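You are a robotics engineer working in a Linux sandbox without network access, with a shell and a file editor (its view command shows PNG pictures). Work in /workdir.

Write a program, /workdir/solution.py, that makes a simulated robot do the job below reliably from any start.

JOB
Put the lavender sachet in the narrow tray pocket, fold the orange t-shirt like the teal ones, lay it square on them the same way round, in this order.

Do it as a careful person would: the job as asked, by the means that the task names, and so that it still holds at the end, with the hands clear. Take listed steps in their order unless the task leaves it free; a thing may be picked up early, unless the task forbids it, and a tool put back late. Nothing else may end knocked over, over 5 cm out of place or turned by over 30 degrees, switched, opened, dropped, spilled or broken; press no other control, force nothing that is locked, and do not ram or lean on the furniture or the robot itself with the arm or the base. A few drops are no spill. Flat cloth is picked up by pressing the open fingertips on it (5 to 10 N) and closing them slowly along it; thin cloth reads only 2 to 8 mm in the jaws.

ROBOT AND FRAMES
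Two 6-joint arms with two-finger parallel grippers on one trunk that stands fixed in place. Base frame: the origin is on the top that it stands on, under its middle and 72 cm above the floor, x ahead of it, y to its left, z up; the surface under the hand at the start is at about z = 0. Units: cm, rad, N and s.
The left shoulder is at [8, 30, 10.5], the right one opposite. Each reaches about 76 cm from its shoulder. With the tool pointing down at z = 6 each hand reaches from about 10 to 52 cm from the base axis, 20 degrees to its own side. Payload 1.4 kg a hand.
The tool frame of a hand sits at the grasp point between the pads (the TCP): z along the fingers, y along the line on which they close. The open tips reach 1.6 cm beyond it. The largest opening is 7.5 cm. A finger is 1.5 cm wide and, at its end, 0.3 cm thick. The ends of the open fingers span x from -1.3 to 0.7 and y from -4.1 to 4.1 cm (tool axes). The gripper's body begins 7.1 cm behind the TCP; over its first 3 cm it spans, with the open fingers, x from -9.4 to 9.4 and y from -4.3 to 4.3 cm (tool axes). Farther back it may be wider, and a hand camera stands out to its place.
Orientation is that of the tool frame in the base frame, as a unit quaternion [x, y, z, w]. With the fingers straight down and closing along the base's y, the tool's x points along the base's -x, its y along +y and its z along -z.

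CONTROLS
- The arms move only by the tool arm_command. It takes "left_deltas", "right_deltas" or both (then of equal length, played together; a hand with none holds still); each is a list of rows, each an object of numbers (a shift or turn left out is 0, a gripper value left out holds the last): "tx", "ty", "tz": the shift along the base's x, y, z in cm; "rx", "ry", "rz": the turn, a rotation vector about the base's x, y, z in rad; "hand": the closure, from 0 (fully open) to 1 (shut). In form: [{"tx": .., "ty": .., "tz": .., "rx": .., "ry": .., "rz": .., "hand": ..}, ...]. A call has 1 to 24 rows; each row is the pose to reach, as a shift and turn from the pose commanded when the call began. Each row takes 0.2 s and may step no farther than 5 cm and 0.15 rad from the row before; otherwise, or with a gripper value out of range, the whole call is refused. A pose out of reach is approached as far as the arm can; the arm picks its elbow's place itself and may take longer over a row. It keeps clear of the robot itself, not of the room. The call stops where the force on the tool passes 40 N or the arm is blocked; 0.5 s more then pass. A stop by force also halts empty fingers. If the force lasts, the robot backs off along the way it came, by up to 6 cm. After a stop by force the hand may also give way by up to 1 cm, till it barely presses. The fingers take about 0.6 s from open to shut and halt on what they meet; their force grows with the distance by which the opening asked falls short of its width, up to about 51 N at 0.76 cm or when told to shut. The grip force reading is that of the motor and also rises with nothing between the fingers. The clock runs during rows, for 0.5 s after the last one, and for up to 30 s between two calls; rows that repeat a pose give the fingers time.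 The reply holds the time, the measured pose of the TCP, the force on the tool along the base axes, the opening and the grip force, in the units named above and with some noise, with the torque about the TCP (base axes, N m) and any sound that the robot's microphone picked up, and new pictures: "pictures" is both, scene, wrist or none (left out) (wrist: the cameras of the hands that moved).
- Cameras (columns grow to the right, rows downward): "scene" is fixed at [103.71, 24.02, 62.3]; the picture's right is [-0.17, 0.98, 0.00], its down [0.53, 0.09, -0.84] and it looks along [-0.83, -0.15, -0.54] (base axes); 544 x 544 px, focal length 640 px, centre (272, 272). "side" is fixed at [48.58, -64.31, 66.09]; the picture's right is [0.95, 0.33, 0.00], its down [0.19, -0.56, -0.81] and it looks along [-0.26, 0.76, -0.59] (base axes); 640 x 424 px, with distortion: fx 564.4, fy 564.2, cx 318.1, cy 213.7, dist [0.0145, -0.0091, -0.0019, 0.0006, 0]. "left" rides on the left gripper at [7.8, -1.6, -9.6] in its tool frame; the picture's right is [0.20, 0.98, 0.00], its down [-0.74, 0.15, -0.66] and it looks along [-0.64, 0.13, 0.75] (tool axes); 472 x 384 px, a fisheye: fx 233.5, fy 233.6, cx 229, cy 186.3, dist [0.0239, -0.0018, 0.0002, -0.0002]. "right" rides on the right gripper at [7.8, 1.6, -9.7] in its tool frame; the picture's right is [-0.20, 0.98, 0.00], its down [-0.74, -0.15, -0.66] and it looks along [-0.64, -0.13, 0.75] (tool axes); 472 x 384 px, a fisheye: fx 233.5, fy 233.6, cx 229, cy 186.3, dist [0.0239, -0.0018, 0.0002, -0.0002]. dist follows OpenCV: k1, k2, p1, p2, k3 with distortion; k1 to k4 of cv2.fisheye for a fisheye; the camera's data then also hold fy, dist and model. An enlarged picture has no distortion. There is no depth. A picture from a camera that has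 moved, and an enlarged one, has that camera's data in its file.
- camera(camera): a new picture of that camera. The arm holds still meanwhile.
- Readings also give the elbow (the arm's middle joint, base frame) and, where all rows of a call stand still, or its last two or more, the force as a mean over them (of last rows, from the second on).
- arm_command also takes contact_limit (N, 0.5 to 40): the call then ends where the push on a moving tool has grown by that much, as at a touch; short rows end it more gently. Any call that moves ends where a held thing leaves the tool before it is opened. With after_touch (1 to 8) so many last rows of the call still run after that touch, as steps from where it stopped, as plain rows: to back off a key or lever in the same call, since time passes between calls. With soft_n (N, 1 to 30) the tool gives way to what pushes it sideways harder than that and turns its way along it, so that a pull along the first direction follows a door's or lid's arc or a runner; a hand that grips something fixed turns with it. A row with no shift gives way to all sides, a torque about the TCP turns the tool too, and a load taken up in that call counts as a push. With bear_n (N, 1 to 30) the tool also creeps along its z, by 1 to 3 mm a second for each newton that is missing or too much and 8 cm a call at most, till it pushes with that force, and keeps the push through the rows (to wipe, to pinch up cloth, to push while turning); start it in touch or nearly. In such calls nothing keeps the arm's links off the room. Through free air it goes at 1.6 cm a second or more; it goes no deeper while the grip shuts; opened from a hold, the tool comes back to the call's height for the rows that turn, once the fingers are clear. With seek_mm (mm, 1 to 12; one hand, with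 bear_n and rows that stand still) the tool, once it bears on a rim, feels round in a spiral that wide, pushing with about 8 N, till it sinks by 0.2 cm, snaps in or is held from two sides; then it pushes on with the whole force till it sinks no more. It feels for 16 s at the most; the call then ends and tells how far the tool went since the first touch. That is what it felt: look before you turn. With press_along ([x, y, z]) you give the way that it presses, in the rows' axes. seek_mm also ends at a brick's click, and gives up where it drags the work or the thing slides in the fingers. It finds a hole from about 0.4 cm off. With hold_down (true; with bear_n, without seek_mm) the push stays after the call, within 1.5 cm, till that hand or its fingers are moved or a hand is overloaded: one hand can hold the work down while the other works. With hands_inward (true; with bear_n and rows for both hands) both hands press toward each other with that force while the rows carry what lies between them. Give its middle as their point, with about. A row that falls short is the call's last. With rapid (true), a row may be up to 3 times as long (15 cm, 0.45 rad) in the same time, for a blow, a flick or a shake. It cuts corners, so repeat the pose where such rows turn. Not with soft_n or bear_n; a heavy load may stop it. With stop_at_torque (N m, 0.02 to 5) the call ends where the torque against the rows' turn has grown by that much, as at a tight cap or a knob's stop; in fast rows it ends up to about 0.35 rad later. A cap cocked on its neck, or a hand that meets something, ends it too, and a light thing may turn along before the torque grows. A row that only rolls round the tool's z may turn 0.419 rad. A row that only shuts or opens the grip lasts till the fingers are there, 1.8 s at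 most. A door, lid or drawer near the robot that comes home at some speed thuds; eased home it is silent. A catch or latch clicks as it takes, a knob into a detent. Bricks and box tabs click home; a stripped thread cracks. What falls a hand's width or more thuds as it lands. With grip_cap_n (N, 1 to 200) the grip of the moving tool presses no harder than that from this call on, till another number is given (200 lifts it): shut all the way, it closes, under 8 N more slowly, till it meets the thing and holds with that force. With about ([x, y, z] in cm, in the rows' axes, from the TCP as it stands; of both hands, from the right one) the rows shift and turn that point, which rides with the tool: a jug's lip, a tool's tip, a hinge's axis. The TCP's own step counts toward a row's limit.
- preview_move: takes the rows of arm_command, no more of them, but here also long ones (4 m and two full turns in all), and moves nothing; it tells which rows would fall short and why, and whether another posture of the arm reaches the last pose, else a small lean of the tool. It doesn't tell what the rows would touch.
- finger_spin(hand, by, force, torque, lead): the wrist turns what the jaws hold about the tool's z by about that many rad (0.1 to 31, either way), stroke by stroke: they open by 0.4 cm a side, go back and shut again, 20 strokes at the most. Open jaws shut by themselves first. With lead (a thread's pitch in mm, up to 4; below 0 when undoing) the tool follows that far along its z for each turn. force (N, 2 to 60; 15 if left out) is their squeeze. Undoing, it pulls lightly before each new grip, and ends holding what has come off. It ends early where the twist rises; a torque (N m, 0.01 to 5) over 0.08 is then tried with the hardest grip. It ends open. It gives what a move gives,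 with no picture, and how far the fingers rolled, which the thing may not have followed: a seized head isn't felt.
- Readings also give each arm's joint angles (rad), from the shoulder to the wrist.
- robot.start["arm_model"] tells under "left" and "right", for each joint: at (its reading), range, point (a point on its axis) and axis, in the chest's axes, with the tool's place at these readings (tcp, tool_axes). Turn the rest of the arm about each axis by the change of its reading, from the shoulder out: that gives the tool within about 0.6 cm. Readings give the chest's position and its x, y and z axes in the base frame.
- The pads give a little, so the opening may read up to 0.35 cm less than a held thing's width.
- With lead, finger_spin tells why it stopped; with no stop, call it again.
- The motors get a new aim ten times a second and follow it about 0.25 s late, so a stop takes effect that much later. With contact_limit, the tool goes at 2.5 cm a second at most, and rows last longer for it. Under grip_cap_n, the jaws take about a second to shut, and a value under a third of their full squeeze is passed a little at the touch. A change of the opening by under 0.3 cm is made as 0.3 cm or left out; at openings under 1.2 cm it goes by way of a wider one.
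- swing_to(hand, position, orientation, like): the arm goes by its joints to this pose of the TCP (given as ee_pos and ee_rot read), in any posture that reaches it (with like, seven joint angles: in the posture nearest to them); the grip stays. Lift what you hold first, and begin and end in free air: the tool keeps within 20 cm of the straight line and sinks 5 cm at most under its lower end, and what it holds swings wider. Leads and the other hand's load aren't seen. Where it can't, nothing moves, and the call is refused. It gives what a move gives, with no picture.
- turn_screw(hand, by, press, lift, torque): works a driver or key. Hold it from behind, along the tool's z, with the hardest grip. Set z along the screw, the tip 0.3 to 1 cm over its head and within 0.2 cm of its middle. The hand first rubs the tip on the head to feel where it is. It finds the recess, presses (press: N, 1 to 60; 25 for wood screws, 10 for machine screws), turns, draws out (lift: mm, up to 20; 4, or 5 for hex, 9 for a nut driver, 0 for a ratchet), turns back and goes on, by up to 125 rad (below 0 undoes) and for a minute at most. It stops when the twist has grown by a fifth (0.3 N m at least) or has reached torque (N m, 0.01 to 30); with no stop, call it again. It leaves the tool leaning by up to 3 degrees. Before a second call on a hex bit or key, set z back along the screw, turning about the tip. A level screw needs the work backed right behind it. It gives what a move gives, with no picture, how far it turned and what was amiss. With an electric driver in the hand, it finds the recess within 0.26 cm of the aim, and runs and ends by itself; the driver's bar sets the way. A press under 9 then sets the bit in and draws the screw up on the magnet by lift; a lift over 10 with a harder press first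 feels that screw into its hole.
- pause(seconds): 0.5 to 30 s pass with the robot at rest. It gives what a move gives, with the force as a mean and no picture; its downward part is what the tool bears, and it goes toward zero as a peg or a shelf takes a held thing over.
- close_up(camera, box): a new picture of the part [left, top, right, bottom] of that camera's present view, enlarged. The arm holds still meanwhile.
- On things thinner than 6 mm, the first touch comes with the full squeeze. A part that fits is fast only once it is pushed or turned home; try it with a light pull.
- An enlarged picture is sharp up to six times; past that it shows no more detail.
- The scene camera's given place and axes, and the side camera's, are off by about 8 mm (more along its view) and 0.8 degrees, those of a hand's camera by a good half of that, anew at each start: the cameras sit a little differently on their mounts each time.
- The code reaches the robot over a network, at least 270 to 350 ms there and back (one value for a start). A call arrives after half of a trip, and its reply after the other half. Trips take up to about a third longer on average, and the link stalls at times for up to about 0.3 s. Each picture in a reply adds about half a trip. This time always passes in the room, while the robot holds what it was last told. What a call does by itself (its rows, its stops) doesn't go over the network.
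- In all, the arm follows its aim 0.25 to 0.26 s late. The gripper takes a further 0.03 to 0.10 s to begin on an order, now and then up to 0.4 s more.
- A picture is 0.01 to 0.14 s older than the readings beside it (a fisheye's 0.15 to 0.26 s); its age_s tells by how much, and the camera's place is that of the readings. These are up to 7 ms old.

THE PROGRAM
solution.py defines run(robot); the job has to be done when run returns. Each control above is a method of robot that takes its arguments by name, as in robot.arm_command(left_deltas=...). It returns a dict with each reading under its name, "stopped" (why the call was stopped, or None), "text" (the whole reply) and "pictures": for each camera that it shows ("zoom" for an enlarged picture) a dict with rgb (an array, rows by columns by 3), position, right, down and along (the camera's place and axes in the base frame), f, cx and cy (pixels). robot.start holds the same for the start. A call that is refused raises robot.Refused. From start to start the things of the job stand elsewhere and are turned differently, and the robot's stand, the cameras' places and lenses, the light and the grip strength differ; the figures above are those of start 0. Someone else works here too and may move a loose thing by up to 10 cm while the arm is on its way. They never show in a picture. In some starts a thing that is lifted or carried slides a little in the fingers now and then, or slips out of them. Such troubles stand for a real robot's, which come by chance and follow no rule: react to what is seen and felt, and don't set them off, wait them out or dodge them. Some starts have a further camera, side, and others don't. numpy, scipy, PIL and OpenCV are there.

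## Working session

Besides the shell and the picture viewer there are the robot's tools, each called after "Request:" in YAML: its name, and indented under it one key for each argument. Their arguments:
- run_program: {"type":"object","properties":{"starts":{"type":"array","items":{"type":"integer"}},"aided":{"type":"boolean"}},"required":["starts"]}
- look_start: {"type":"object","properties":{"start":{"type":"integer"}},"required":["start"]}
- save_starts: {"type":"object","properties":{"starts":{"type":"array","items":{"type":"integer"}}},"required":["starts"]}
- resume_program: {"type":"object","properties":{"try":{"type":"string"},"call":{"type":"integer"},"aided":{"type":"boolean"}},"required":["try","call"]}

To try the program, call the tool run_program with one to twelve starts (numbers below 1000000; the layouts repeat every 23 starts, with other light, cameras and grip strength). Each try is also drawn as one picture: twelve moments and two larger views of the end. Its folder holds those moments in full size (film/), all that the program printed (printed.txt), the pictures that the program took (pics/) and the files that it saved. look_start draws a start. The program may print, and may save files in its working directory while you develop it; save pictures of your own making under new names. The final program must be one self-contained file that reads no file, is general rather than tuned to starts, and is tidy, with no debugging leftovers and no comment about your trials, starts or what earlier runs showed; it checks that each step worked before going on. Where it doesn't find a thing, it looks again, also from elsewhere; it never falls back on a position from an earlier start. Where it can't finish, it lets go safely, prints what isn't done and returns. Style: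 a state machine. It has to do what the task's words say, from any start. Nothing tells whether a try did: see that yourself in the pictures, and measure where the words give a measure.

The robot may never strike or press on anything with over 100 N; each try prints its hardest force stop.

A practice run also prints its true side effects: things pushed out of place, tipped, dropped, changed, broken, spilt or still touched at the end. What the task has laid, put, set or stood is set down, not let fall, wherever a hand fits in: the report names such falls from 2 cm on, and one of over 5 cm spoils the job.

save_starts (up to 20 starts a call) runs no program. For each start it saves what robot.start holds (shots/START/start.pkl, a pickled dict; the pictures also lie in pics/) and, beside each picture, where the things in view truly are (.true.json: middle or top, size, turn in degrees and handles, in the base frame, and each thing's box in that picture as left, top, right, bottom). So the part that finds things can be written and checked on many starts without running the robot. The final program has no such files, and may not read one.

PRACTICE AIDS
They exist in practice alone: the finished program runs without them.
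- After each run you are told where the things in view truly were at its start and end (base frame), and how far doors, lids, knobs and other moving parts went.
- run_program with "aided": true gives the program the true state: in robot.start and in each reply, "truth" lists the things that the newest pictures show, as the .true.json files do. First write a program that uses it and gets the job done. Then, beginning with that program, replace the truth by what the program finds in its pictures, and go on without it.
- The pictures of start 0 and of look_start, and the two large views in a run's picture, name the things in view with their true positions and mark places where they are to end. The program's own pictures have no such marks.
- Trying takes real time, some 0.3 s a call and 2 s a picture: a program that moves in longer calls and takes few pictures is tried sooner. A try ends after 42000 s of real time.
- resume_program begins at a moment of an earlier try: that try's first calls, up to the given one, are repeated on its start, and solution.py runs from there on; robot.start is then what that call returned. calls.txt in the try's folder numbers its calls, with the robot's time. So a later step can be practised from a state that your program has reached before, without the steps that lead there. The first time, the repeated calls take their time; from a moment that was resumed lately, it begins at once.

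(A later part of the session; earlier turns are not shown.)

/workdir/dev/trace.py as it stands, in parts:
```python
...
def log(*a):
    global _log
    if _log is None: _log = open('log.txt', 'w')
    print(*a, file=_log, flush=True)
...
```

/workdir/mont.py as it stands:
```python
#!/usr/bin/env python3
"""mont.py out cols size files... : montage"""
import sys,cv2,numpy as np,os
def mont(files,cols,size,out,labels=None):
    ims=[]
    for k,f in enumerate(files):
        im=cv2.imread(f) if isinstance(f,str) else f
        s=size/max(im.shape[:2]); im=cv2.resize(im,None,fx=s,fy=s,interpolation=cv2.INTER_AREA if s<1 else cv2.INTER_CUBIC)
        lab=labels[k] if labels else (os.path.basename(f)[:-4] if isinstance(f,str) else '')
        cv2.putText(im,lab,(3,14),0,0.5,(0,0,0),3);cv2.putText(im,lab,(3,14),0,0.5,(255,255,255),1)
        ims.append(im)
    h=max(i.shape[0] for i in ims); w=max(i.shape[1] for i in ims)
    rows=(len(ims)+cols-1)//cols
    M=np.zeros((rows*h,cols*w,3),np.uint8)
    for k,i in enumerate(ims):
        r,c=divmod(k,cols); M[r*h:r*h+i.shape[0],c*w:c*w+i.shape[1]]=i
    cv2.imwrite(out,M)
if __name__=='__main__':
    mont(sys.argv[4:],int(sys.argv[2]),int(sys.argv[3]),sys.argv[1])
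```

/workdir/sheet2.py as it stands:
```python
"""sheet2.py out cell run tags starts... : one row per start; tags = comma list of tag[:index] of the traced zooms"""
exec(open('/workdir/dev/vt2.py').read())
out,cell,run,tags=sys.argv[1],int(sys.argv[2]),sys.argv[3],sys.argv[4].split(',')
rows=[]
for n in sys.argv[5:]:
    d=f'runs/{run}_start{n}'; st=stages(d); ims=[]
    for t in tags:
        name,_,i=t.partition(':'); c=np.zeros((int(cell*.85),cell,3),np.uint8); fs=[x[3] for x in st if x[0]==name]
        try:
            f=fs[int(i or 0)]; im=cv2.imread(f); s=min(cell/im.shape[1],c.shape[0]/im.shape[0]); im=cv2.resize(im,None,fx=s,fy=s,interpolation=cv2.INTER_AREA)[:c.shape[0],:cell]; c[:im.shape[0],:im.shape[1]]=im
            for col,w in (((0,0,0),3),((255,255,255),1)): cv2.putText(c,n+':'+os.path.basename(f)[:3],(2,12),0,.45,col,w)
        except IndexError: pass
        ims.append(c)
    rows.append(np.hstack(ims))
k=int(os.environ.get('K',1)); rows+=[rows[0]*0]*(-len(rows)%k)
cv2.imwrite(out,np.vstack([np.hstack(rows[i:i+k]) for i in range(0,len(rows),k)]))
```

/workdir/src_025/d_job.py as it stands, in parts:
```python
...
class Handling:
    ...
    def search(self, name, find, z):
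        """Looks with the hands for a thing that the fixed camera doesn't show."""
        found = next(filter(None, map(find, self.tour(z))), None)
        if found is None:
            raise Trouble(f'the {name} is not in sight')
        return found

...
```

Request:
run_program:
  starts: [7,2,147,21,114,9,15,19,111,127,3,18]
  aided: true

```text
start 7: the program ran to its end; ended at 239 s after 86 calls; force stops 0; side effects: none; picture: runs/025_start7/film.png
truly, at the start (base frame, cm): lavender sachet middle [48.4, 1.8, 1.1], turned 126.0 degrees; narrow tray pocket top [47.5, 20.7, 0.6], turned 89.0 degrees; orange t-shirt middle [31.1, -24.9, 3.2], its own corners (two of the hem, then the upper outer ends) [[38.8, -22.9, 0.1], [31.8, -25.1, 0.1], [24.3, -16.2, 0.1], [38.0, -31.3, 0.1]], the middle of its top edge [22.4, -24.3, 0.5], 20% lying open; folded teal t-shirt middle [31.2, 20.8, 3.7], turned 89.0 degrees; laundry tray middle [34.3, 20.9, 1.2], turned 89.0 degrees; folded teal t-shirt middle [30.9, 21.3, 1.6], turned 88.0 degrees
truly, at the end (base frame, cm): lavender sachet middle [47.1, 19.3, 1.7], turned 84.0 degrees; narrow tray pocket top [47.4, 20.7, 0.6], turned 89.0 degrees; orange t-shirt middle [33.8, 20.4, 6.2], its own corners (two of the hem, then the upper outer ends) [[29.4, 18.9, 5.8], [28.5, 20.8, 6.3], [32.4, 28.1, 5.4], [36.4, 15.0, 6.3]], the middle of its top edge [21.3, 20.2, 4.9], 30% lying open; folded teal t-shirt middle [31.1, 20.8, 3.7], turned 89.0 degrees; folded teal t-shirt middle [30.8, 21.3, 1.6], turned 88.0 degrees; laundry tray middle [34.2, 20.9, 1.2], turned 89.0 degrees
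Done.

start 2: the program ran to its end; ended at 253 s after 90 calls; force stops 0; side effects: none; picture: runs/025_start2/film.png
truly, at the start (base frame, cm): lavender sachet middle [51.3, 0.7, 1.1], turned 85.0 degrees; narrow tray pocket top [47.5, 21.4, 0.6], turned 92.0 degrees; orange t-shirt middle [36.3, -31.3, 3.2], its own corners (two of the hem, then the upper outer ends) [[44.1, -29.8, 0.1], [37.0, -31.5, 0.1], [30.1, -22.1, 0.1], [42.8, -38.2, 0.1]], the middle of its top edge [27.7, -30.1, 0.5], 20% lying open; folded teal t-shirt middle [31.2, 20.6, 3.7], turned 92.0 degrees; laundry tray middle [34.3, 20.9, 1.2], turned 92.0 degrees; folded teal t-shirt middle [30.7, 20.9, 1.6], turned 91.0 degrees
truly, at the end (base frame, cm): lavender sachet middle [47.2, 21.2, 1.7], turned 89.0 degrees; narrow tray pocket top [47.5, 21.4, 0.6], turned 92.0 degrees; orange t-shirt middle [31.7, 20.6, 6.6], its own corners (two of the hem, then the upper outer ends) [[26.3, 17.6, 6.0], [29.0, 23.3, 6.7], [27.3, 19.7, 5.3], [32.2, 15.1, 5.8]], the middle of its top edge [24.7, 21.1, 4.9], 25% lying open; folded teal t-shirt middle [31.2, 20.6, 3.7], turned 92.0 degrees; folded teal t-shirt middle [30.7, 20.9, 1.6], turned 91.0 degrees; laundry tray middle [34.3, 20.9, 1.2], turned 92.0 degrees
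Done.

start 147: the simulator could not run this start; take another

start 21: the program ran to its end; ended at 239 s after 93 calls; force stops 0; side effects: none; picture: runs/025_start21/film.png
truly, at the start (base frame, cm): lavender sachet middle [48.2, -0.9, 1.1], turned 100.0 degrees; narrow tray pocket top [47.3, 19.0, 0.6], turned 90.0 degrees; orange t-shirt middle [29.0, -26.8, 3.2], its own corners (two of the hem, then the upper outer ends) [[36.7, -25.0, 0.1], [29.7, -27.0, 0.1], [22.4, -17.9, 0.1], [35.7, -33.4, 0.1]], the middle of its top edge [20.3, -25.9, 0.5], 21% lying open; folded teal t-shirt middle [30.9, 18.8, 3.7], turned 90.0 degrees; laundry tray middle [34.0, 19.0, 1.2], turned 90.0 degrees; folded teal t-shirt middle [30.6, 19.2, 1.6], turned 89.0 degrees
truly, at the end (base frame, cm): lavender sachet middle [47.3, 18.2, 1.7], turned 84.0 degrees; narrow tray pocket top [47.2, 19.0, 0.6], turned 90.0 degrees; orange t-shirt middle [31.8, 18.9, 6.8], its own corners (two of the hem, then the upper outer ends) [[30.4, 12.2, 8.1], [33.3, 24.8, 7.0], [26.7, 20.2, 6.7], [27.7, 16.8, 6.6]], the middle of its top edge [30.3, 18.3, 5.3], 23% lying open; folded teal t-shirt middle [30.9, 18.8, 3.7], turned 90.0 degrees; folded teal t-shirt middle [30.6, 19.2, 1.6], turned 89.0 degrees; laundry tray middle [34.0, 19.0, 1.2], turned 90.0 degrees
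Done.

start 114: the program ran to its end; ended at 50 s after 26 calls; force stops 0; side effects: none; picture: runs/025_start114/film.png
truly, at the start (base frame, cm): lavender sachet middle [50.1, 0.7, 1.1], turned 96.0 degrees; narrow tray pocket top [45.2, 21.8, 0.6], turned 95.0 degrees; orange t-shirt middle [37.5, -30.7, 3.2], its own corners (two of the hem, then the upper outer ends) [[45.4, -30.0, 0.1], [38.2, -31.1, 0.1], [32.2, -21.1, 0.1], [43.3, -38.2, 0.1]], the middle of its top edge [29.1, -28.8, 0.5], 21% lying open; laundry tray middle [32.0, 20.7, 1.2], turned 95.0 degrees; folded teal t-shirt middle [28.9, 20.2, 3.7], turned 95.0 degrees; folded teal t-shirt middle [28.4, 20.2, 1.6], turned 94.0 degrees
truly, at the end (base frame, cm): lavender sachet middle [48.4, 8.1, 2.6], turned 94.0 degrees; narrow tray pocket top [45.2, 21.8, 0.6], turned 95.0 degrees; orange t-shirt middle [37.5, -30.7, 3.2], its own corners (two of the hem, then the upper outer ends) [[45.4, -30.0, 0.1], [38.2, -31.1, 0.1], [32.2, -21.1, 0.1], [43.3, -38.2, 0.1]], the middle of its top edge [29.1, -28.8, 0.5], 21% lying open; folded teal t-shirt middle [28.9, 20.2, 3.7], turned 95.0 degrees; folded teal t-shirt middle [28.4, 20.2, 1.6], turned 94.0 degrees; laundry tray middle [32.0, 20.7, 1.2], turned 95.0 degrees
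stow_sachet: stopped in row 10 (left hand): the held thing left the tool; the commanded pose is now the measured one
stow_sachet: the sachet is no longer where it was seen
stow_sachet: the sachet is no longer where it was seen
stow_sachet: the sachet is no longer where it was seen
Not done: put the sachet in the pocket; fold the t-shirt; lay it on the pile

start 9: the program ran to its end; ended at 220 s after 89 calls; force stops 0; side effects: none; picture: runs/025_start9/film.png
truly, at the start (base frame, cm): lavender sachet middle [50.7, 0.3, 1.1], turned 107.0 degrees; narrow tray pocket top [47.2, 19.0, 0.6], turned 90.0 degrees; orange t-shirt middle [28.9, -26.2, 3.2], its own corners (two of the hem, then the upper outer ends) [[36.6, -27.9, 0.1], [29.4, -26.7, 0.1], [26.8, -15.4, 0.1], [32.1, -35.1, 0.1]], the middle of its top edge [21.4, -21.8, 0.5], 21% lying open; folded teal t-shirt middle [30.9, 18.8, 3.7], turned 90.0 degrees; laundry tray middle [34.0, 19.0, 1.2], turned 90.0 degrees; folded teal t-shirt middle [30.6, 19.2, 1.6], turned 89.0 degrees
truly, at the end (base frame, cm): lavender sachet middle [46.8, 18.0, 1.7], turned 86.0 degrees; narrow tray pocket top [47.2, 19.0, 0.6], turned 90.0 degrees; orange t-shirt middle [31.9, 18.9, 6.4], its own corners (two of the hem, then the upper outer ends) [[25.0, 16.5, 5.4], [27.1, 24.0, 6.9], [31.8, 21.3, 6.0], [34.4, 17.0, 5.7]], the middle of its top edge [20.6, 18.0, 4.9], 26% lying open; folded teal t-shirt middle [30.8, 18.8, 3.7], turned 90.0 degrees; folded teal t-shirt middle [30.6, 19.2, 1.6], turned 89.0 degrees; laundry tray middle [33.9, 19.0, 1.2], turned 90.0 degrees
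Done.

start 15: the program ran to its end; ended at 291 s after 106 calls; force stops 0; side effects: none; picture: runs/025_start15/film.png
truly, at the start (base frame, cm): lavender sachet middle [45.1, 24.4, 1.1], turned 85.0 degrees; narrow tray pocket top [42.0, 44.9, 0.6], turned 89.0 degrees; orange t-shirt middle [35.1, -3.1, 3.2], its own corners (two of the hem, then the upper outer ends) [[42.8, -1.0, 0.1], [35.8, -3.3, 0.1], [28.3, 5.6, 0.1], [42.0, -9.5, 0.1]], the middle of its top edge [26.4, -2.5, 0.5], 21% lying open; laundry tray middle [28.8, 45.1, 1.2], turned 89.0 degrees; folded teal t-shirt middle [25.6, 44.9, 3.7], turned 90.0 degrees; folded teal t-shirt middle [25.4, 45.4, 1.6], turned 89.0 degrees
truly, at the end (base frame, cm): lavender sachet middle [41.8, 43.8, 1.7], turned -92.0 degrees; narrow tray pocket top [42.0, 44.9, 0.6], turned 89.0 degrees; orange t-shirt middle [27.5, 46.1, 6.6], its own corners (two of the hem, then the upper outer ends) [[19.8, 41.2, 5.6], [26.3, 54.2, 6.1], [26.8, 50.2, 8.0], [28.9, 40.2, 5.8]], the middle of its top edge [15.9, 44.9, 4.9], 26% lying open; folded teal t-shirt middle [25.6, 44.9, 3.7], turned 90.0 degrees; folded teal t-shirt middle [25.4, 45.4, 1.6], turned 89.0 degrees; laundry tray middle [28.8, 45.1, 1.2], turned 89.0 degrees
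fold_sides: the controller broke the call off; the robot may have moved
Done.

start 19: the program ran to its end; ended at 244 s after 87 calls; force stops 0; side effects: none; picture: runs/025_start19/film.png
truly, at the start (base frame, cm): lavender sachet middle [52.1, 20.6, 1.1], turned 96.0 degrees; narrow tray pocket top [47.1, 41.6, 0.6], turned 92.0 degrees; orange t-shirt middle [38.6, -5.7, 3.2], its own corners (two of the hem, then the upper outer ends) [[46.0, -2.8, 0.1], [39.4, -5.8, 0.1], [30.8, 2.1, 0.1], [46.2, -11.3, 0.1]], the middle of its top edge [29.9, -6.2, 0.5], 20% lying open; folded teal t-shirt middle [30.7, 40.7, 3.7], turned 93.0 degrees; laundry tray middle [33.8, 41.1, 1.2], turned 92.0 degrees; folded teal t-shirt middle [30.2, 40.9, 1.6], turned 92.0 degrees
truly, at the end (base frame, cm): lavender sachet middle [46.7, 41.4, 1.7], turned 93.0 degrees; narrow tray pocket top [47.1, 41.6, 0.6], turned 92.0 degrees; orange t-shirt middle [32.4, 40.6, 6.3], its own corners (two of the hem, then the upper outer ends) [[28.4, 40.1, 6.0], [27.9, 42.7, 5.8], [32.2, 45.8, 5.8], [31.2, 34.6, 5.3]], the middle of its top edge [24.1, 39.6, 4.9], 27% lying open; folded teal t-shirt middle [30.6, 40.5, 3.7], turned 93.0 degrees; folded teal t-shirt middle [30.2, 40.9, 1.6], turned 92.0 degrees; laundry tray middle [33.8, 41.1, 1.2], turned 92.0 degrees
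Done.

start 111: the simulator could not run this start; take another

start 127: the program ran to its end; ended at 240 s after 85 calls; force stops 0; side effects: none; picture: runs/025_start127/film.png
truly, at the start (base frame, cm): lavender sachet middle [52.0, 20.3, 1.1], turned 111.0 degrees; narrow tray pocket top [45.1, 40.8, 0.6], turned 90.0 degrees; orange t-shirt middle [38.5, -10.6, 3.2], its own corners (two of the hem, then the upper outer ends) [[46.1, -12.9, 0.1], [39.0, -11.1, 0.1], [37.3, 0.4, 0.1], [40.9, -19.7, 0.1]], the middle of its top edge [31.4, -5.5, 0.5], 20% lying open; laundry tray middle [31.9, 40.8, 1.2], turned 90.0 degrees; folded teal t-shirt middle [28.7, 40.6, 3.7], turned 90.0 degrees; folded teal t-shirt middle [28.5, 41.0, 1.6], turned 89.0 degrees
truly, at the end (base frame, cm): lavender sachet middle [45.3, 41.9, 1.7], turned -96.0 degrees; narrow tray pocket top [45.1, 40.8, 0.6], turned 90.0 degrees; orange t-shirt middle [30.7, 40.6, 6.5], its own corners (two of the hem, then the upper outer ends) [[24.4, 39.8, 5.5], [24.2, 43.6, 5.2], [32.1, 42.5, 5.6], [32.0, 36.1, 6.4]], the middle of its top edge [19.3, 40.1, 4.9], 27% lying open; folded teal t-shirt middle [28.7, 40.6, 3.7], turned 90.0 degrees; folded teal t-shirt middle [28.5, 41.0, 1.6], turned 89.0 degrees; laundry tray middle [31.9, 40.8, 1.2], turned 90.0 degrees
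Done.

start 3: the program ran to its end; ended at 224 s after 86 calls; force stops 0; side effects: none; picture: runs/025_start3/film.png
truly, at the start (base frame, cm): lavender sachet middle [48.7, 11.8, 1.1], turned 84.0 degrees; narrow tray pocket top [46.7, 31.2, 0.6], turned 94.0 degrees; orange t-shirt middle [37.5, -20.8, 3.2], its own corners (two of the hem, then the upper outer ends) [[45.4, -20.7, 0.1], [38.1, -21.2, 0.1], [33.0, -10.7, 0.1], [42.6, -28.8, 0.1]], the middle of its top edge [29.2, -18.2, 0.5], 20% lying open; folded teal t-shirt middle [30.4, 29.9, 3.7], turned 94.0 degrees; laundry tray middle [33.5, 30.3, 1.2], turned 94.0 degrees; folded teal t-shirt middle [29.9, 30.0, 1.6], turned 93.0 degrees
truly, at the end (base frame, cm): lavender sachet middle [46.5, 31.2, 1.7], turned 94.0 degrees; narrow tray pocket top [46.7, 31.2, 0.6], turned 94.0 degrees; orange t-shirt middle [32.0, 29.9, 6.3], its own corners (two of the hem, then the upper outer ends) [[26.0, 29.1, 5.8], [24.9, 31.7, 5.8], [29.0, 37.2, 6.8], [34.3, 22.2, 5.9]], the middle of its top edge [20.9, 28.8, 4.9], 28% lying open; folded teal t-shirt middle [30.4, 29.9, 3.7], turned 94.0 degrees; folded teal t-shirt middle [29.9, 30.0, 1.6], turned 93.0 degrees; laundry tray middle [33.5, 30.3, 1.2], turned 94.0 degrees
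Done.

start 18: the program ran to its end; ended at 240 s after 86 calls; force stops 0; side effects: none; picture: runs/025_start18/film.png
truly, at the start (base frame, cm): lavender sachet middle [45.3, 6.3, 1.1], turned 111.0 degrees; narrow tray pocket top [42.7, 26.2, 0.6], turned 94.0 degrees; orange t-shirt middle [27.0, -21.6, 3.2], its own corners (two of the hem, then the upper outer ends) [[34.8, -20.1, 0.1], [27.7, -21.8, 0.1], [20.9, -12.4, 0.1], [33.4, -28.5, 0.1]], the middle of its top edge [18.4, -20.3, 0.5], 21% lying open; laundry tray middle [29.5, 25.4, 1.2], turned 94.0 degrees; folded teal t-shirt middle [26.4, 25.0, 3.7], turned 94.0 degrees; folded teal t-shirt middle [25.9, 25.1, 1.6], turned 93.0 degrees
truly, at the end (base frame, cm): lavender sachet middle [42.6, 26.3, 1.7], turned 93.0 degrees; narrow tray pocket top [42.7, 26.2, 0.6], turned 94.0 degrees; orange t-shirt middle [27.5, 24.6, 6.4], its own corners (two of the hem, then the upper outer ends) [[25.1, 15.8, 6.0], [22.5, 25.7, 5.7], [27.1, 26.1, 6.7], [29.1, 18.9, 6.4]], the middle of its top edge [15.6, 23.1, 4.9], 27% lying open; folded teal t-shirt middle [26.3, 25.0, 3.7], turned 94.0 degrees; folded teal t-shirt middle [25.9, 25.1, 1.6], turned 93.0 degrees; laundry tray middle [29.5, 25.4, 1.2], turned 94.0 degrees
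Done.
```

```bash
cd /workdir; S="7 2 21 9 15 19 127 3 18"; K=2 python sheet2.py /tmp/a.png 190 025 fold_sides:-1,swing:-1,check_fold:-1,end $S; python pk2.py 025 $S; for n in $S; do echo "== $n $(grep VARIANT runs/025_start$n/log.txt)"; awk '/STATE fold_in_half/{f=1} f{print} /STATE check_fold/{f=0}' runs/025_start$n/log.txt | grep -E "SHOULDERS|-0.9\]|TROUBLE" | sed -E 's/\[[0-9.]+ real [0-9]+\] n[0-9]+ gap[0-9.]+//' | cut -c1-150; done; echo; sed -n 1,200p runs/025_start114/log.txt | cut -c1-220 | tail -42
```

```text
  7 table neck -4.0 far 17.8 hem 4.2 n2f 21.8 w 19.3/17.3 top4.8 yaw -2 ax  1 | seen -5.6 18.5 pile -0.6 hands 4.6>-1.9(cmd-2.4) t0.7 yaw-1>-2 FOLD[2] | end neck -9.8 far 11.3 n2f 21.1 ctr  0.7 t -0.8 -0.2 w 19.4/18.8 yaw -0 ax  2 top9.1
  2 table neck -6.6 far 17.1 hem 3.5 n2f 23.7 w 19.6/16.3 top3.7 yaw -2 ax -6 | seen -6.1 19.1 pile -0.3 hands 4.5>-1.7(cmd-2.0) t-0.4 yaw-2>0 FOLD[-5] | end neck -6.5 far  9.3 n2f 15.8 ctr  1.3 t  0.7 -0.9 w 19.4/15.7 yaw -4 ax -6 top10.0
 21 table neck  0.4 far 14.2 hem 5.3 n2f 13.8 w 20.8/17.5 top6.2 yaw -3 ax  1 | seen -6.4 15.5 pile  0.2 hands 4.5>0.7(cmd0.3) t-0.1 yaw-2>-1 FOLD[3] | end neck -0.6 far  9.7 n2f 10.3 ctr  4.5 t -0.5  0.4 w 19.2/19.2 yaw  0 ax  5 top10.6
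  9 table neck -4.5 far 16.7 hem 2.0 n2f 21.2 w 18.6/13.2 top4.2 yaw -3 ax  3 | seen -4.0 18.5 pile -0.2 hands 4.7>-1.7(cmd-2.1) t0.3 yaw-0>0 FOLD[0] | end neck-10.2 far  9.9 n2f 20.1 ctr -0.2 t -0.8 -0.2 w 18.7/14.9 yaw -3 ax  2 top8.9
 15 table neck -2.9 far 18.4 hem 4.8 n2f 21.2 w 19.8/19.1 top3.8 yaw  0 ax -1 | seen -1.5 19.2 pile  0.5 hands 4.8>-2.1(cmd-2.6) t0.0 yaw-2>-3 FOLD[-2] | end neck -9.7 far 10.0 n2f 19.7 ctr  0.0 t  0.0  1.6 w 19.3/16.5 yaw  7 ax  5 top10.1
 19 table neck -4.1 far 17.9 hem 4.4 n2f 22.0 w 19.7/16.6 top4.7 yaw  3 ax  7 | seen -5.4 18.6 pile -0.7 hands 4.6>-2.0(cmd-2.5) t-0.5 yaw-2>-3 FOLD[0] | end neck -6.5 far 10.5 n2f 17.1 ctr  1.9 t -0.6  1.1 w 19.4/17.1 yaw  6 ax  6 top9.2
127 table neck -5.0 far 16.9 hem 1.2 n2f 21.8 w 19.8/15.6 top4.0 yaw  2 ax  1 | seen -3.8 18.0 pile -0.0 hands 4.7>-1.4(cmd-1.9) t0.6 yaw-0>-1 FOLD[0] | end neck -9.4 far 10.4 n2f 19.8 ctr  0.4 t -0.5  1.0 w 19.7/15.6 yaw  5 ax  4 top9.6
  3 table neck -2.8 far 17.8 hem 2.6 n2f 20.6 w 19.7/16.8 top4.8 yaw -0 ax  2 | seen -1.5 19.2 pile  0.2 hands 4.7>-2.3(cmd-2.8) t0.6 yaw-1>-2 FOLD[0] | end neck -9.6 far 10.1 n2f 19.6 ctr  0.2 t -0.4  0.2 w 19.4/17.8 yaw -0 ax  2 top9.2
 18 table neck -5.6 far 15.9 hem 3.4 n2f 21.5 w 18.4/15.4 top4.6 yaw -4 ax  2 | seen -5.2 17.5 pile -0.3 hands 4.6>-1.1(cmd-1.5) t0.0 yaw1>-0 FOLD[-4] | end neck-10.8 far 10.0 n2f 20.9 ctr -0.5 t -1.1 -0.4 w 17.6/17.6 yaw -1 ax  2 top9.2
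== 7 VARIANT mirror 0.55 arc 11.5
  SHOULDERS [[42.0, 7.3], [41.3, -8.4]]
 l cmd[55.2, -0.2, -0.9] at[55.6, -1.2, 0.4] Fz3.7 w0.34 r cmd[56.4, -14.8, -0.9] at[57.3, -14.3, 1.5] Fz7.1 w0.34 
  LAND l [13.0, -5.6, 3.0] yaw-116 z[0.03, -0.43, -0.9] y[0.91, -0.35, 0.2] r [15.9, -20.5, 3.0] yaw120 z[-0.43, 0.28, -0.86] y[-0.79, -0.58, 0.2]
== 2 VARIANT mirror -0.1 arc 11.5
  SHOULDERS [[41.1, 7.6], [40.7, -7.0]]
 l cmd[56.1, -6.1, -0.9] at[56.8, -7.2, 1.4] Fz3.7 w0.29 r cmd[55.9, -19.6, -0.9] at[56.3, -19.1, 0.5] Fz1.5 w0.0 
 r cmd[55.9, -19.6, -0.9] at[56.1, -19.0, 0.5] Fz0.2 w0.34 
== 21 VARIANT mirror -0.1 arc 16.0
  SHOULDERS [[39.8, 7.2], [39.5, -6.5]]
 l cmd[55.1, -11.2, -0.9] at[55.9, -12.2, 1.6] Fz4.0 w0.46 r cmd[54.5, -23.7, -0.9] at[54.8, -23.0, 0.5] Fz1.5 w0.54 
  LAND l [14.4, -10.5, 3.0] yaw-91 z[0.22, -0.46, -0.86] y[0.98, 0.09, 0.2] r [15.1, -23.6, 3.0] yaw22 z[-0.27, -0.34, -0.9] y[-0.44, 0.88, -0.2]
== 9 VARIANT mirror -0.1 arc 11.5
  SHOULDERS [[40.7, 6.0], [38.8, -6.6]]
 l cmd[55.9, -9.0, -0.9] at[56.2, -10.1, 0.8] Fz3.4 w0.32 r cmd[54.4, -20.5, -0.9] at[54.7, -20.0, 0.5] Fz-0.3 w0.32 
== 15 VARIANT mirror 0.55 arc 16.0
  SHOULDERS [[40.2, 6.9], [40.2, -6.8]]
 l cmd[52.2, 9.1, -0.9] at[52.9, 8.3, 1.2] Fz3.6 w0.3 r cmd[51.4, -3.6, -0.9] at[52.2, -2.6, 0.7] Fz2.3 w0.3 
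  LAND l [11.6, 11.8, 3.0] yaw-127 z[-0.05, -0.43, -0.9] y[0.83, -0.52, 0.2] r [10.8, -1.4, 3.0] yaw123 z[-0.09, 0.58, -0.81] y[-0.89, -0.42, -0.2]
== 19 VARIANT mirror -0.1 arc 16.0
  SHOULDERS [[43.5, 6.5], [42.1, -8.6]]
 l cmd[56.1, 9.3, -0.9] at[56.7, 8.7, 0.6] Fz1.6 w0.25 r cmd[55.6, -4.9, -0.9] at[56.4, -3.7, 1.9] Fz5.7 w0.23 
  LAND l [11.7, 6.7, 3.0] yaw-85 z[0.24, -0.35, -0.9] y[0.97, 0.16, 0.2] r [14.1, -7.9, 3.0] yaw88 z[0.01, 0.39, -0.92] y[-1.0, 0.04, -0.0]
== 127 VARIANT mirror -0.1 arc 11.5
  SHOULDERS [[41.2, 6.3], [40.2, -8.1]]
 l cmd[55.1, 9.5, -0.9] at[55.6, 9.1, 0.5] Fz-0.4 w0.29 r cmd[54.5, -3.9, -0.9] at[54.8, -3.3, 1.1] Fz1.5 w0.27 
  LAND l [13.2, 8.8, 3.0] yaw-102 z[0.13, -0.41, -0.9] y[0.97, -0.12, 0.2] r [14.5, -5.1, 3.0] yaw93 z[0.21, 0.55, -0.81] y[-0.98, 0.07, -0.2]
== 3 VARIANT mirror 0.55 arc 16.0
  SHOULDERS [[39.6, 7.1], [39.5, -7.3]]
 l cmd[54.2, 3.6, -0.9] at[54.5, 2.8, 0.9] Fz2.3 w0.31 r cmd[53.9, -9.8, -0.9] at[54.6, -9.3, 1.2] Fz0.8 w0.34 
  LAND l [14.3, 4.2, 3.0] yaw-126 z[-0.08, -0.5, -0.86] y[0.85, -0.48, 0.2] r [14.2, -9.7, 3.0] yaw123 z[-0.02, 0.43, -0.9] y[-0.86, -0.46, -0.2]
== 18 VARIANT mirror -0.1 arc 16.0
  SHOULDERS [[41.5, 7.3], [41.0, -6.9]]
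 l cmd[53.1, -3.5, -0.9] at[53.2, -4.2, 0.6] Fz0.7 w0.28 r cmd[52.8, -16.7, -0.9] at[52.8, -16.1, 0.5] Fz0.5 w0.28 
  LAND l [10.9, -3.8, 3.0] yaw-121 z[-0.11, -0.72, -0.68] y[0.92, -0.32, 0.2] r [11.6, -17.5, 3.0] yaw33 z[0.43, 0.02, -0.9] y[-0.46, 0.87, -0.2]

  PILE err s 0.5 t -0.3 yaw 1.3 pocket 0.5
  PIC 4 survey - left
[8.4 real 13] n16 gap35.1 l cmd[45.7, 21.7, 6.0] at[45.7, 21.8, 6.5] Fz2.2 w7.49 left
  POCKET err s 0.3 yaw 0.7
STATE stow_sachet frame None
[11.2 real 7] n9 gap35.5 l cmd[26.0, 12.3, 19.0] at[26.3, 12.1, 18.9] Fz2.3 w7.49 r cmd[26.0, -39.7, 19.0] at[25.6, -39.4, 18.9] Fz-1.1 w7.49 
  PIC 6 stow_sachet side side
[14.3 real 6] n9 gap31.4 l cmd[50.3, 0.5, 10.0] at[50.1, 0.4, 10.4] Fz-5.2 w7.49 
  PIC 8 stow_sachet - left
[15.9 real 7] n4 gap32.1 l cmd[50.3, 0.5, 5.4] at[50.1, 0.5, 4.6] Fz2.2 w7.49 left
[18.4 real 5] n7 gap31.9 l cmd[50.1, 0.3, 0.7] at[50.0, 0.4, 1.7] Fz6.9 w7.49 
[21.4 real 8] n1 gap32.2 l cmd[50.1, 0.3, 0.7] at[50.2, 0.1, 1.3] Fz0.3 w4.33 
  FAULT stopped in row 10 (left hand): the held thing left the tool; the commanded pose is now the measured one | time_s: 24.9 left_ee_pos: [45.98, 19.37, 5.48] left_ee_rot: [0.67, 0.742, 0.002, -0.006] left_force: [-6.7
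[24.9 real 12] n10 gap31.9 l cmd[45.5, 21.7, 4.4] at[46.0, 19.4, 3.9] Fz-1.3 w2.11 
TROUBLE stow_sachet stopped in row 10 (left hand): the held thing left the tool; the commanded pose is now the measured one
[25.9 real 2] n1 gap45.6 l cmd[46.0, 19.4, 4.4] at[45.9, 19.4, 4.2] Fz-1.8 w0.0 
[28.3 real 6] n7 gap45.3 l cmd[46.0, 19.4, 11.4] at[46.1, 19.2, 10.4] Fz-3.4 w2.81 
[31.1 real 8] n10 gap38.9 l cmd[26.0, 12.3, 19.0] at[26.4, 12.1, 19.0] Fz2.6 w2.81 r cmd[26.0, -39.7, 19.0] at[25.6, -39.5, 18.9] Fz-0.9 w7.49 
STATE stow_sachet frame None
  PIC 15 stow_sachet side side
[33.4 real 4] n5 gap39.5 l cmd[46.6, 8.0, 10.0] at[46.5, 7.9, 10.0] Fz-5.5 w7.49 
  PIC 17 stow_sachet - left
[35.0 real 6] n4 gap41.3 l cmd[46.6, 8.0, 5.4] at[46.5, 7.9, 4.9] Fz2.4 w7.49 left
TROUBLE stow_sachet the sachet is no longer where it was seen
[37.2 real 6] n6 gap38.9 l cmd[26.0, 12.3, 19.0] at[26.5, 12.1, 19.0] Fz1.1 w7.49 r cmd[26.0, -39.7, 19.0] at[25.6, -39.5, 18.9] Fz-0.5 w7.49 
STATE stow_sachet frame None
  PIC 19 stow_sachet side side
[39.5 real 5] n5 gap39.5 l cmd[46.6, 8.0, 10.0] at[46.4, 7.7, 10.3] Fz-5.2 w7.49 
  PIC 21 stow_sachet - left
[41.1 real 6] n4 gap41.3 l cmd[46.6, 8.0, 5.4] at[46.5, 7.8, 4.9] Fz2.3 w7.49 left
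TROUBLE stow_sachet the sachet is no longer where it was seen
[43.4 real 6] n6 gap38.9 l cmd[26.0, 12.3, 19.0] at[26.4, 12.1, 19.3] Fz3.8 w7.49 r cmd[26.0, -39.7, 19.0] at[25.6, -39.5, 18.9] Fz-0.7 w7.49 
STATE stow_sachet frame None
  PIC 23 stow_sachet side side
[45.7 real 5] n5 gap38.3 l cmd[47.1, 8.1, 10.0] at[47.1, 7.9, 10.3] Fz-5.5 w7.49 
  PIC 25 stow_sachet - left
[47.3 real 7] n4 gap38.5 l cmd[47.1, 8.1, 5.4] at[47.1, 7.9, 5.1] Fz2.3 w7.49 left
TROUBLE stow_sachet the sachet is no longer where it was seen
[49.5 real 6] n6 gap38.8 l cmd[26.0, 12.3, 19.0] at[26.4, 12.1, 19.0] Fz3.6 w7.49 r cmd[26.0, -39.7, 19.0] at[25.6, -39.5, 18.9] Fz1.0 w7.49 
END [{"name": "lavender sachet", "centre": [48.4, 8.1, 2.6], "size": [6.2, 4.0, 2.2], "yaw": 94.0, "tilt": 31, "foot_top_z": [0.0, 5.1]}, {"name": "narrow tray pocket", "top": [45.2, 21.8, 0.6], "size": [22.4, 5.8], "yaw
TEAL moved [0.0, 0.0, 0.0] 0.0
VERDICT s [-5.5, 10.8, 14.0, -0.0] t [-46.6, -61.8, -57.1, -39.4] top 11.1 neck [-4.1, -48.8, 0.5] own [[12.1, -51.4, 0.1], [4.8, -51.9, 0.1], [-0.3, -41.4, 0.1], [9.3, -59.4, 0.1]]
```

View /tmp/a.png

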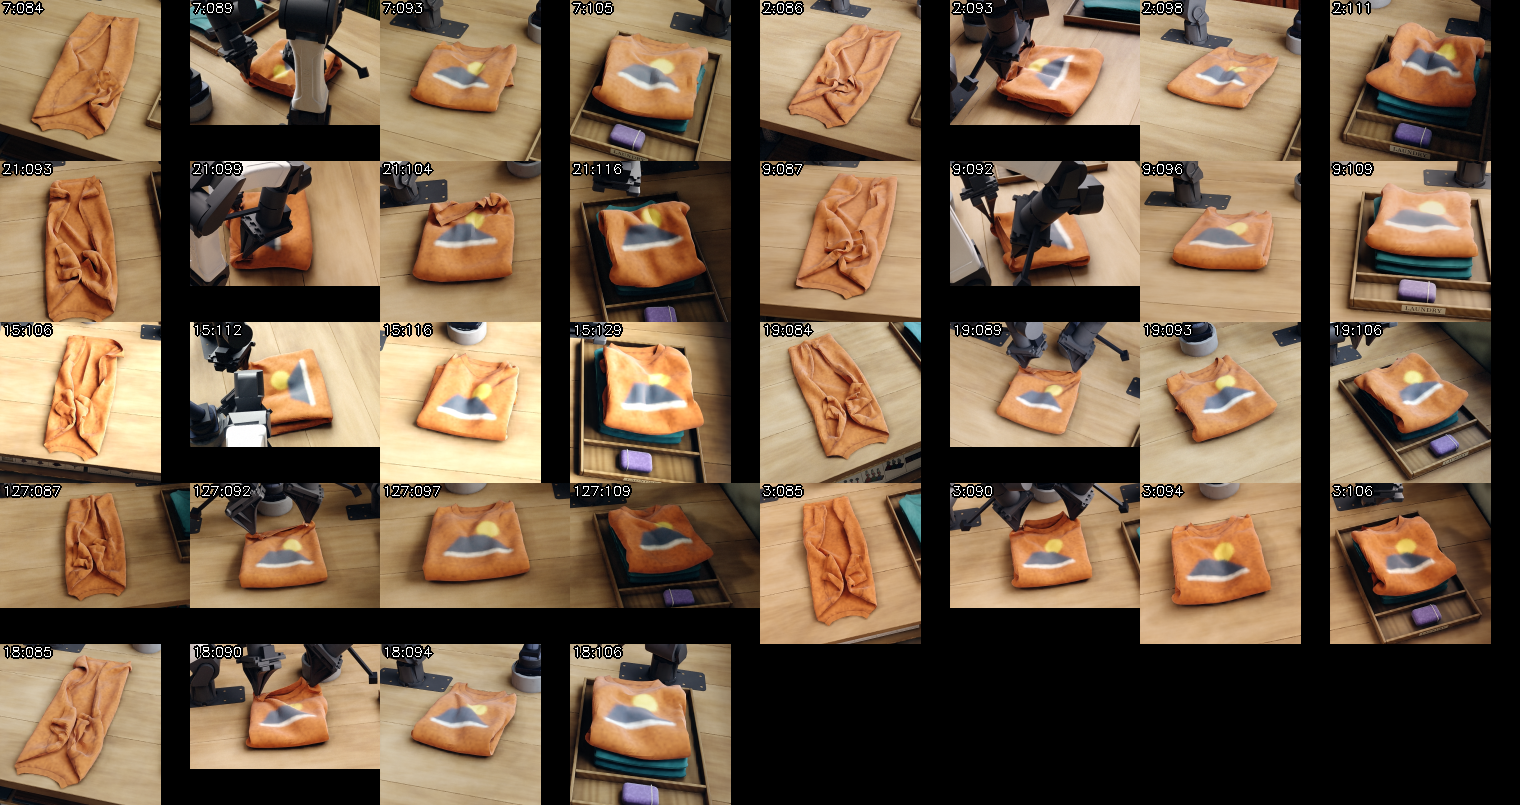

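```bash
cd /workdir && ls runs | grep 025; for d in runs/025_start147 runs/025_start111 runs/024_start2; do echo $d; ls $d 2>/dev/null | head; tail -4 $d/log.txt 2>/dev/null | cut -c1-200; done; grep -B3 -A8 "controller broke" runs/025_start15/log.txt | cut -c1-220 | head -30; ls runs/025_start114/pics | grep png; python mont.py /tmp/a.png 4 380 $(ls runs/025_start114/pics/*.png | tail -8)
```

```text
025_start111
025_start114
025_start127
025_start147
025_start15
025_start18
025_start19
025_start2
025_start21
025_start3
025_start7
025_start9
runs/025_start147
log.txt
pics
printed.txt
solution.py
  PIC 30 spread_by_hem - right left
[97.6 real 9] n8 gap13.7 l cmd[29.1, 2.5, 4.8] at[29.3, 2.6, 5.3] Fz1.4 w4.03 r cmd[25.9, -24.4, 4.8] at[26.0, -24.7, 5.2] Fz2.2 w4.0 right/left
  GRIP left [29.5, 4.0] moved [1.5, 0.1] corner1 scene_err [-1.1, 0.5] wrist_err [0.4, 0.7] yaw 20 z [-0.0, -0.0, -1.0]
  GRIP right [24.8, -26.2] moved [0.4, -0.7] corner0 scene_err [-0.4, 0.0] wrist_err [0.0, -0.7] yaw -33 z [-0.0, 0.0, -1.0]
runs/025_start111
log.txt
pics
printed.txt
solution.py
  half_width left (27, 30, 33) 16.6
  PIC 48 fold_sides - left
[122.0 real 8] n9 gap35.4 l cmd[45.1, 19.5, 4.8] at[45.3, 19.7, 5.6] Fz2.6 w3.52 left
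  GRIP left [45.1, 20.0] moved [0.0, -0.5]  yaw 3 z [-0.0, -0.0, -1.0]
runs/024_start2
log.txt
pics
printed.txt
solution.py
  GRIP left [24.5, -5.0] moved [0.0, -1.2]  yaw 2 z [0.01, -0.2, -0.98]
  GRIP right [25.0, -21.1] moved [-0.0, 0.5]  yaw 2 z [-0.01, 0.2, -0.98]
[276.1 real 257] n16 gap2.2 l cmd[24.6, -9.5, -0.2] at[24.9, -10.1, 1.4] Fz5.5 w1.17 r cmd[24.9, -16.6, -0.2] at[25.3, -16.5, 0.6] Fz8.3 w0.88 
[278.2 real 196] n6 gap2.6 l cmd[29.3, -9.1, 10.9] at[29.0, -8.6, 10.6] Fz-2.9 w1.14 r cmd[29.6, -16.7, 10.4] at[29.4, -16.9, 10.2] Fz-3.6 w0.86 
[128.4 real 18] n7 gap28.0 l cmd[20.0, 17.6, 4.8] at[20.5, 17.6, 5.4] Fz2.0 w3.15 left
  PIC 45 fold_sides left zoom
  GRIP left [20.0, 17.4] moved [-0.0, -1.0]  yaw -1 z [-0.0, -0.0, -1.0]
  FAULT the controller broke the call off; the robot may have moved | time_s: 139.1 left_ee_pos: [20.32, 16.02, 2.02] left_ee_rot: [0.007, 1.0, -0.018, 0.005] left_force: [-0.2, 0.3, 1.5] left_mean force: [-0.18, 0.34, 1
[139.1 real 665] n13 gap27.7 l cmd[20.0, 16.6, -0.9] at[20.3, 16.0, 0.4] Fz1.5 w0.21 
TROUBLE fold_sides the controller broke the call off; the robot may have moved
[140.1 real 29] n1 gap26.9 l cmd[20.3, 15.0, 0.4] at[20.2, 15.3, 0.4] Fz1.0 w0.21 
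[141.2 real 22] n1 gap26.7 l cmd[20.3, 15.0, 2.0] at[20.4, 15.3, 1.4] Fz-2.2 w0.21 
[149.0 real 152] n7 gap25.6 l cmd[20.3, 15.0, 9.0] at[20.2, 15.1, 8.5] Fz-3.2 w2.81 
[150.7 real 5] n4 gap29.8 l cmd[26.0, 29.0, 19.0] at[25.9, 28.7, 18.7] Fz-4.7 w2.81 r cmd[26.0, -23.0, 19.0] at[26.1, -22.9, 18.5] Fz-0.5 w2.83 
STATE fold_sides frame [12.8, 3.4, -1.0]
  PIC 52 fold_sides scene scene
  PIC 53 fold_sides scene zoom
TRUTH fold_sides 150.7 53 {"name": "orange t-shirt", "centre": [34.1, 3.1, 0.5], "corners": [[11.9, -11.2, 0.8], [49.4, -13.2, 0.8], [47.1, 22.3, 1.3], [13.0, 18.1, 1.2]], "top_z": 2.7, "own_corners": [[12.6, -10.6, 0.2]
000_left.png
000_right.png
000_scene.png
000_side.png
002_side.png
003_left.png
004_left.png
007_side.png
010_left.png
019_side.png
022_left.png
024_side.png
027_left.png
029_side.png
032_left.png
```

View /tmp/a.png

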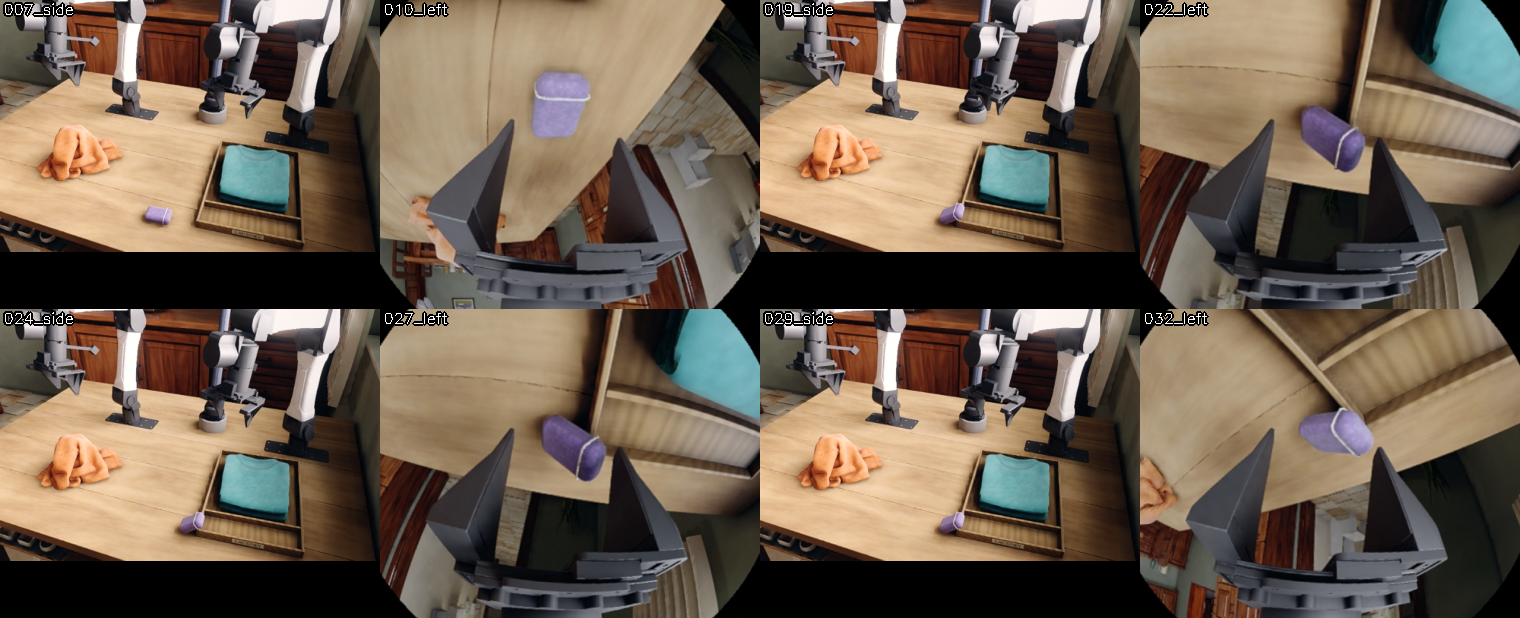

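```bash
cd /workdir && python - <<'EOF'
import glob,re,collections,numpy as np
for run in ('023','024','025'):
    rows=[]; W=[]
    for f in glob.glob(f'runs/{run}_start*/log.txt'):
        st=None;t0=0
        for l in open(f):
            if l.startswith('STATE'): st=l.split()[1]
            m=re.match(r'\[([\d.]+) real (\d+)\] n(\d+)',l)
            if m:
                t=float(m[1]); rows.append((int(m[2]),st,int(m[3]),round(t-t0,1),f.split('/')[1][4:], '-0.9]' in l)); t0=t
                if st=='stow_sachet' and m[3]=='1' and ', 0.7] at' in l: W.append((f.split('/')[1][9:],re.search(r'at\[.*?, .*?, (.*?)\].* w(\S+)',l).groups()))
    rows.sort(reverse=True); print(run,[r[:5] for r in rows[:9]])
    p=[r[0] for r in rows if r[5]]; print('  pinch calls',len(p),np.percentile(p,[10,50,90,99]).round())
    print('  sachet',W)
EOF
cat runs/025_start147/printed.txt | tail -5; ls -la --time-style=full-iso runs/025_start147/ runs/025_start111 runs/025_start7 | grep -E "log.txt|printed|calls"; grep -n "def sachet" -A 22 src/c_see.py
```

```text
023 [(452, 'fold_in_half', 13, 18.5, 'start111'), (367, 'fold_in_half', 13, 15.2, 'start15'), (294, 'take_first_sleeve', 13, 9.1, 'start147'), (288, 'fold_in_half', 13, 14.1, 'start3'), (276, 'fold_in_half', 13, 10.4, 'start6'), (257, 'stack', 24, 5.6, 'start114'), (253, 'spread_by_sleeves', 13, 4.7, 'start3'), (244, 'spread_by_sleeves', 20, 5.9, 'start3'), (242, 'fold_in_half', 13, 10.8, 'start19')]
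  pinch calls 111 [ 60.  91. 204. 360.]
  sachet [('147', ('1.3', '4.23')), ('7', ('0.7', '4.1')), ('127', ('0.7', '4.15')), ('21', ('1.4', '4.33')), ('114', ('1.4', '4.45')), ('111', ('1.1', '4.04')), ('2', ('1.5', '4.34')), ('3', ('0.9', '4.15')), ('19', ('0.7', '4.12')), ('6', ('1.6', '2.51')), ('6', ('0.7', '4.14')), ('15', ('1.1', '3.93')), ('10', ('0.9', '4.26'))]
024 [(484, 'stack', 24, 5.7, 'start3'), (463, 'stack', 24, 5.8, 'start21'), (412, 'stack', 24, 5.7, 'start19'), (391, 'free_sleeves', 13, 14.2, 'start3'), (360, 'stack', 24, 5.6, 'start111'), (350, 'stack', 24, 5.8, 'start114'), (341, 'free_sleeves', 13, 12.3, 'start127'), (338, 'stack', 24, 5.8, 'start7'), (336, 'fold_in_half', 13, 14.8, 'start111')]
  pinch calls 112 [ 57.  93. 219. 340.]
  sachet [('127', ('0.8', '4.23')), ('18', ('1.0', '4.03')), ('15', ('1.1', '4.07')), ('21', ('1.6', '4.29')), ('111', ('1.0', '4.12')), ('19', ('0.8', '4.12')), ('9', ('1.4', '4.32')), ('3', ('0.8', '4.15')), ('7', ('0.7', '4.1')), ('114', ('1.4', '4.45')), ('2', ('1.4', '4.29')), ('147', ('1.2', '4.26'))]
025 [(665, 'fold_sides', 13, 10.7, 'start15'), (529, 'fold_sides', 13, 13.9, 'start7'), (520, 'spread_by_hem', 22, 5.3, 'start2'), (498, 'fold_sides', 13, 9.1, 'start18'), (415, 'spread_by_hem', 20, 4.9, 'start127'), (351, 'spread_by_hem', 7, 3.4, 'start127'), (342, 'spread_by_hem', 9, 3.2, 'start18'), (331, 'fold_sides', 9, 2.7, 'start21'), (322, 'spread_by_hem', 7, 3.4, 'start19')]
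  pinch calls 80 [ 65. 106. 241. 558.]
  sachet [('9', ('1.1', '4.22')), ('2', ('1.3', '4.34')), ('111', ('1.1', '4.04')), ('15', ('1.1', '3.96')), ('21', ('1.5', '4.33')), ('114', ('1.3', '4.33')), ('18', ('1.2', '4.01')), ('7', ('0.5', '4.11')), ('19', ('1.0', '4.07')), ('127', ('0.8', '4.21')), ('3', ('0.7', '4.15')), ('147', ('1.2', '4.24'))]
-rw-r--r--   1 agent agent  7504 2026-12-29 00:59:08.181190614 +0000 log.txt
-rw-r--r--   1 agent agent     0 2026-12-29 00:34:31.105386406 +0000 printed.txt
-rw-r--r--   1 agent agent  4630 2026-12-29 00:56:28.509197785 +0000 log.txt
-rw-r--r--   1 agent agent     0 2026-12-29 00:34:31.230076250 +0000 printed.txt
-rw-r--r--   1 agent agent    1839 1970-01-01 00:00:00.000000000 +0000 calls.txt
-rw-r--r--   1 agent agent   16160 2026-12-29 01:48:08.404308570 +0000 log.txt
-rw-r--r--   1 agent agent       6 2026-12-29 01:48:08.404308570 +0000 printed.txt
126:    def sachet(self):
127-        """Frame along the lavender sachet, or None."""
128-        wood = np.median(self.yellow[self.warm]) if self.warm.any() else 20.0
129-        purple = np.minimum(self.red - 5, 0.5 * self.red - self.yellow - 12)
130-        core = self.patch(purple, 5)
131-        if core is None:
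132-            return None
133-        cool = np.minimum(0.3 * (wood - 20), 3) + 0.3 * self.red - self.yellow
134-        lit = grown(core, 12) & (self.light > 0.5 * np.median(self.light[core]))
135-        mask = self.patch(np.where(lit, np.minimum(cool, self.red - 2), -1), 12)
136-        if mask is None or area(mask) > 60:
137-            return None
138-        centre, (a, b), degrees = cv2.minAreaRect(np.float32(GRID[opened(mask, 2)]))
139-        return Frame(centre, heading(math.radians(degrees + 90 * (a < b))))
140-
141-    def pile(self):
142-        """Frame at the middle of the teal pile's far edge, pointing away from the robot, or None."""
143-        mask = self.patch(-self.red - 0.2 * self.yellow - 7, 80)
144-        if mask is None:
145-            return None
146-        points = GRID[mask]
147-        cut = grown(~self.seen, 2)[mask]
148-        frame = Frame(points.mean(0), [1, 0])
```

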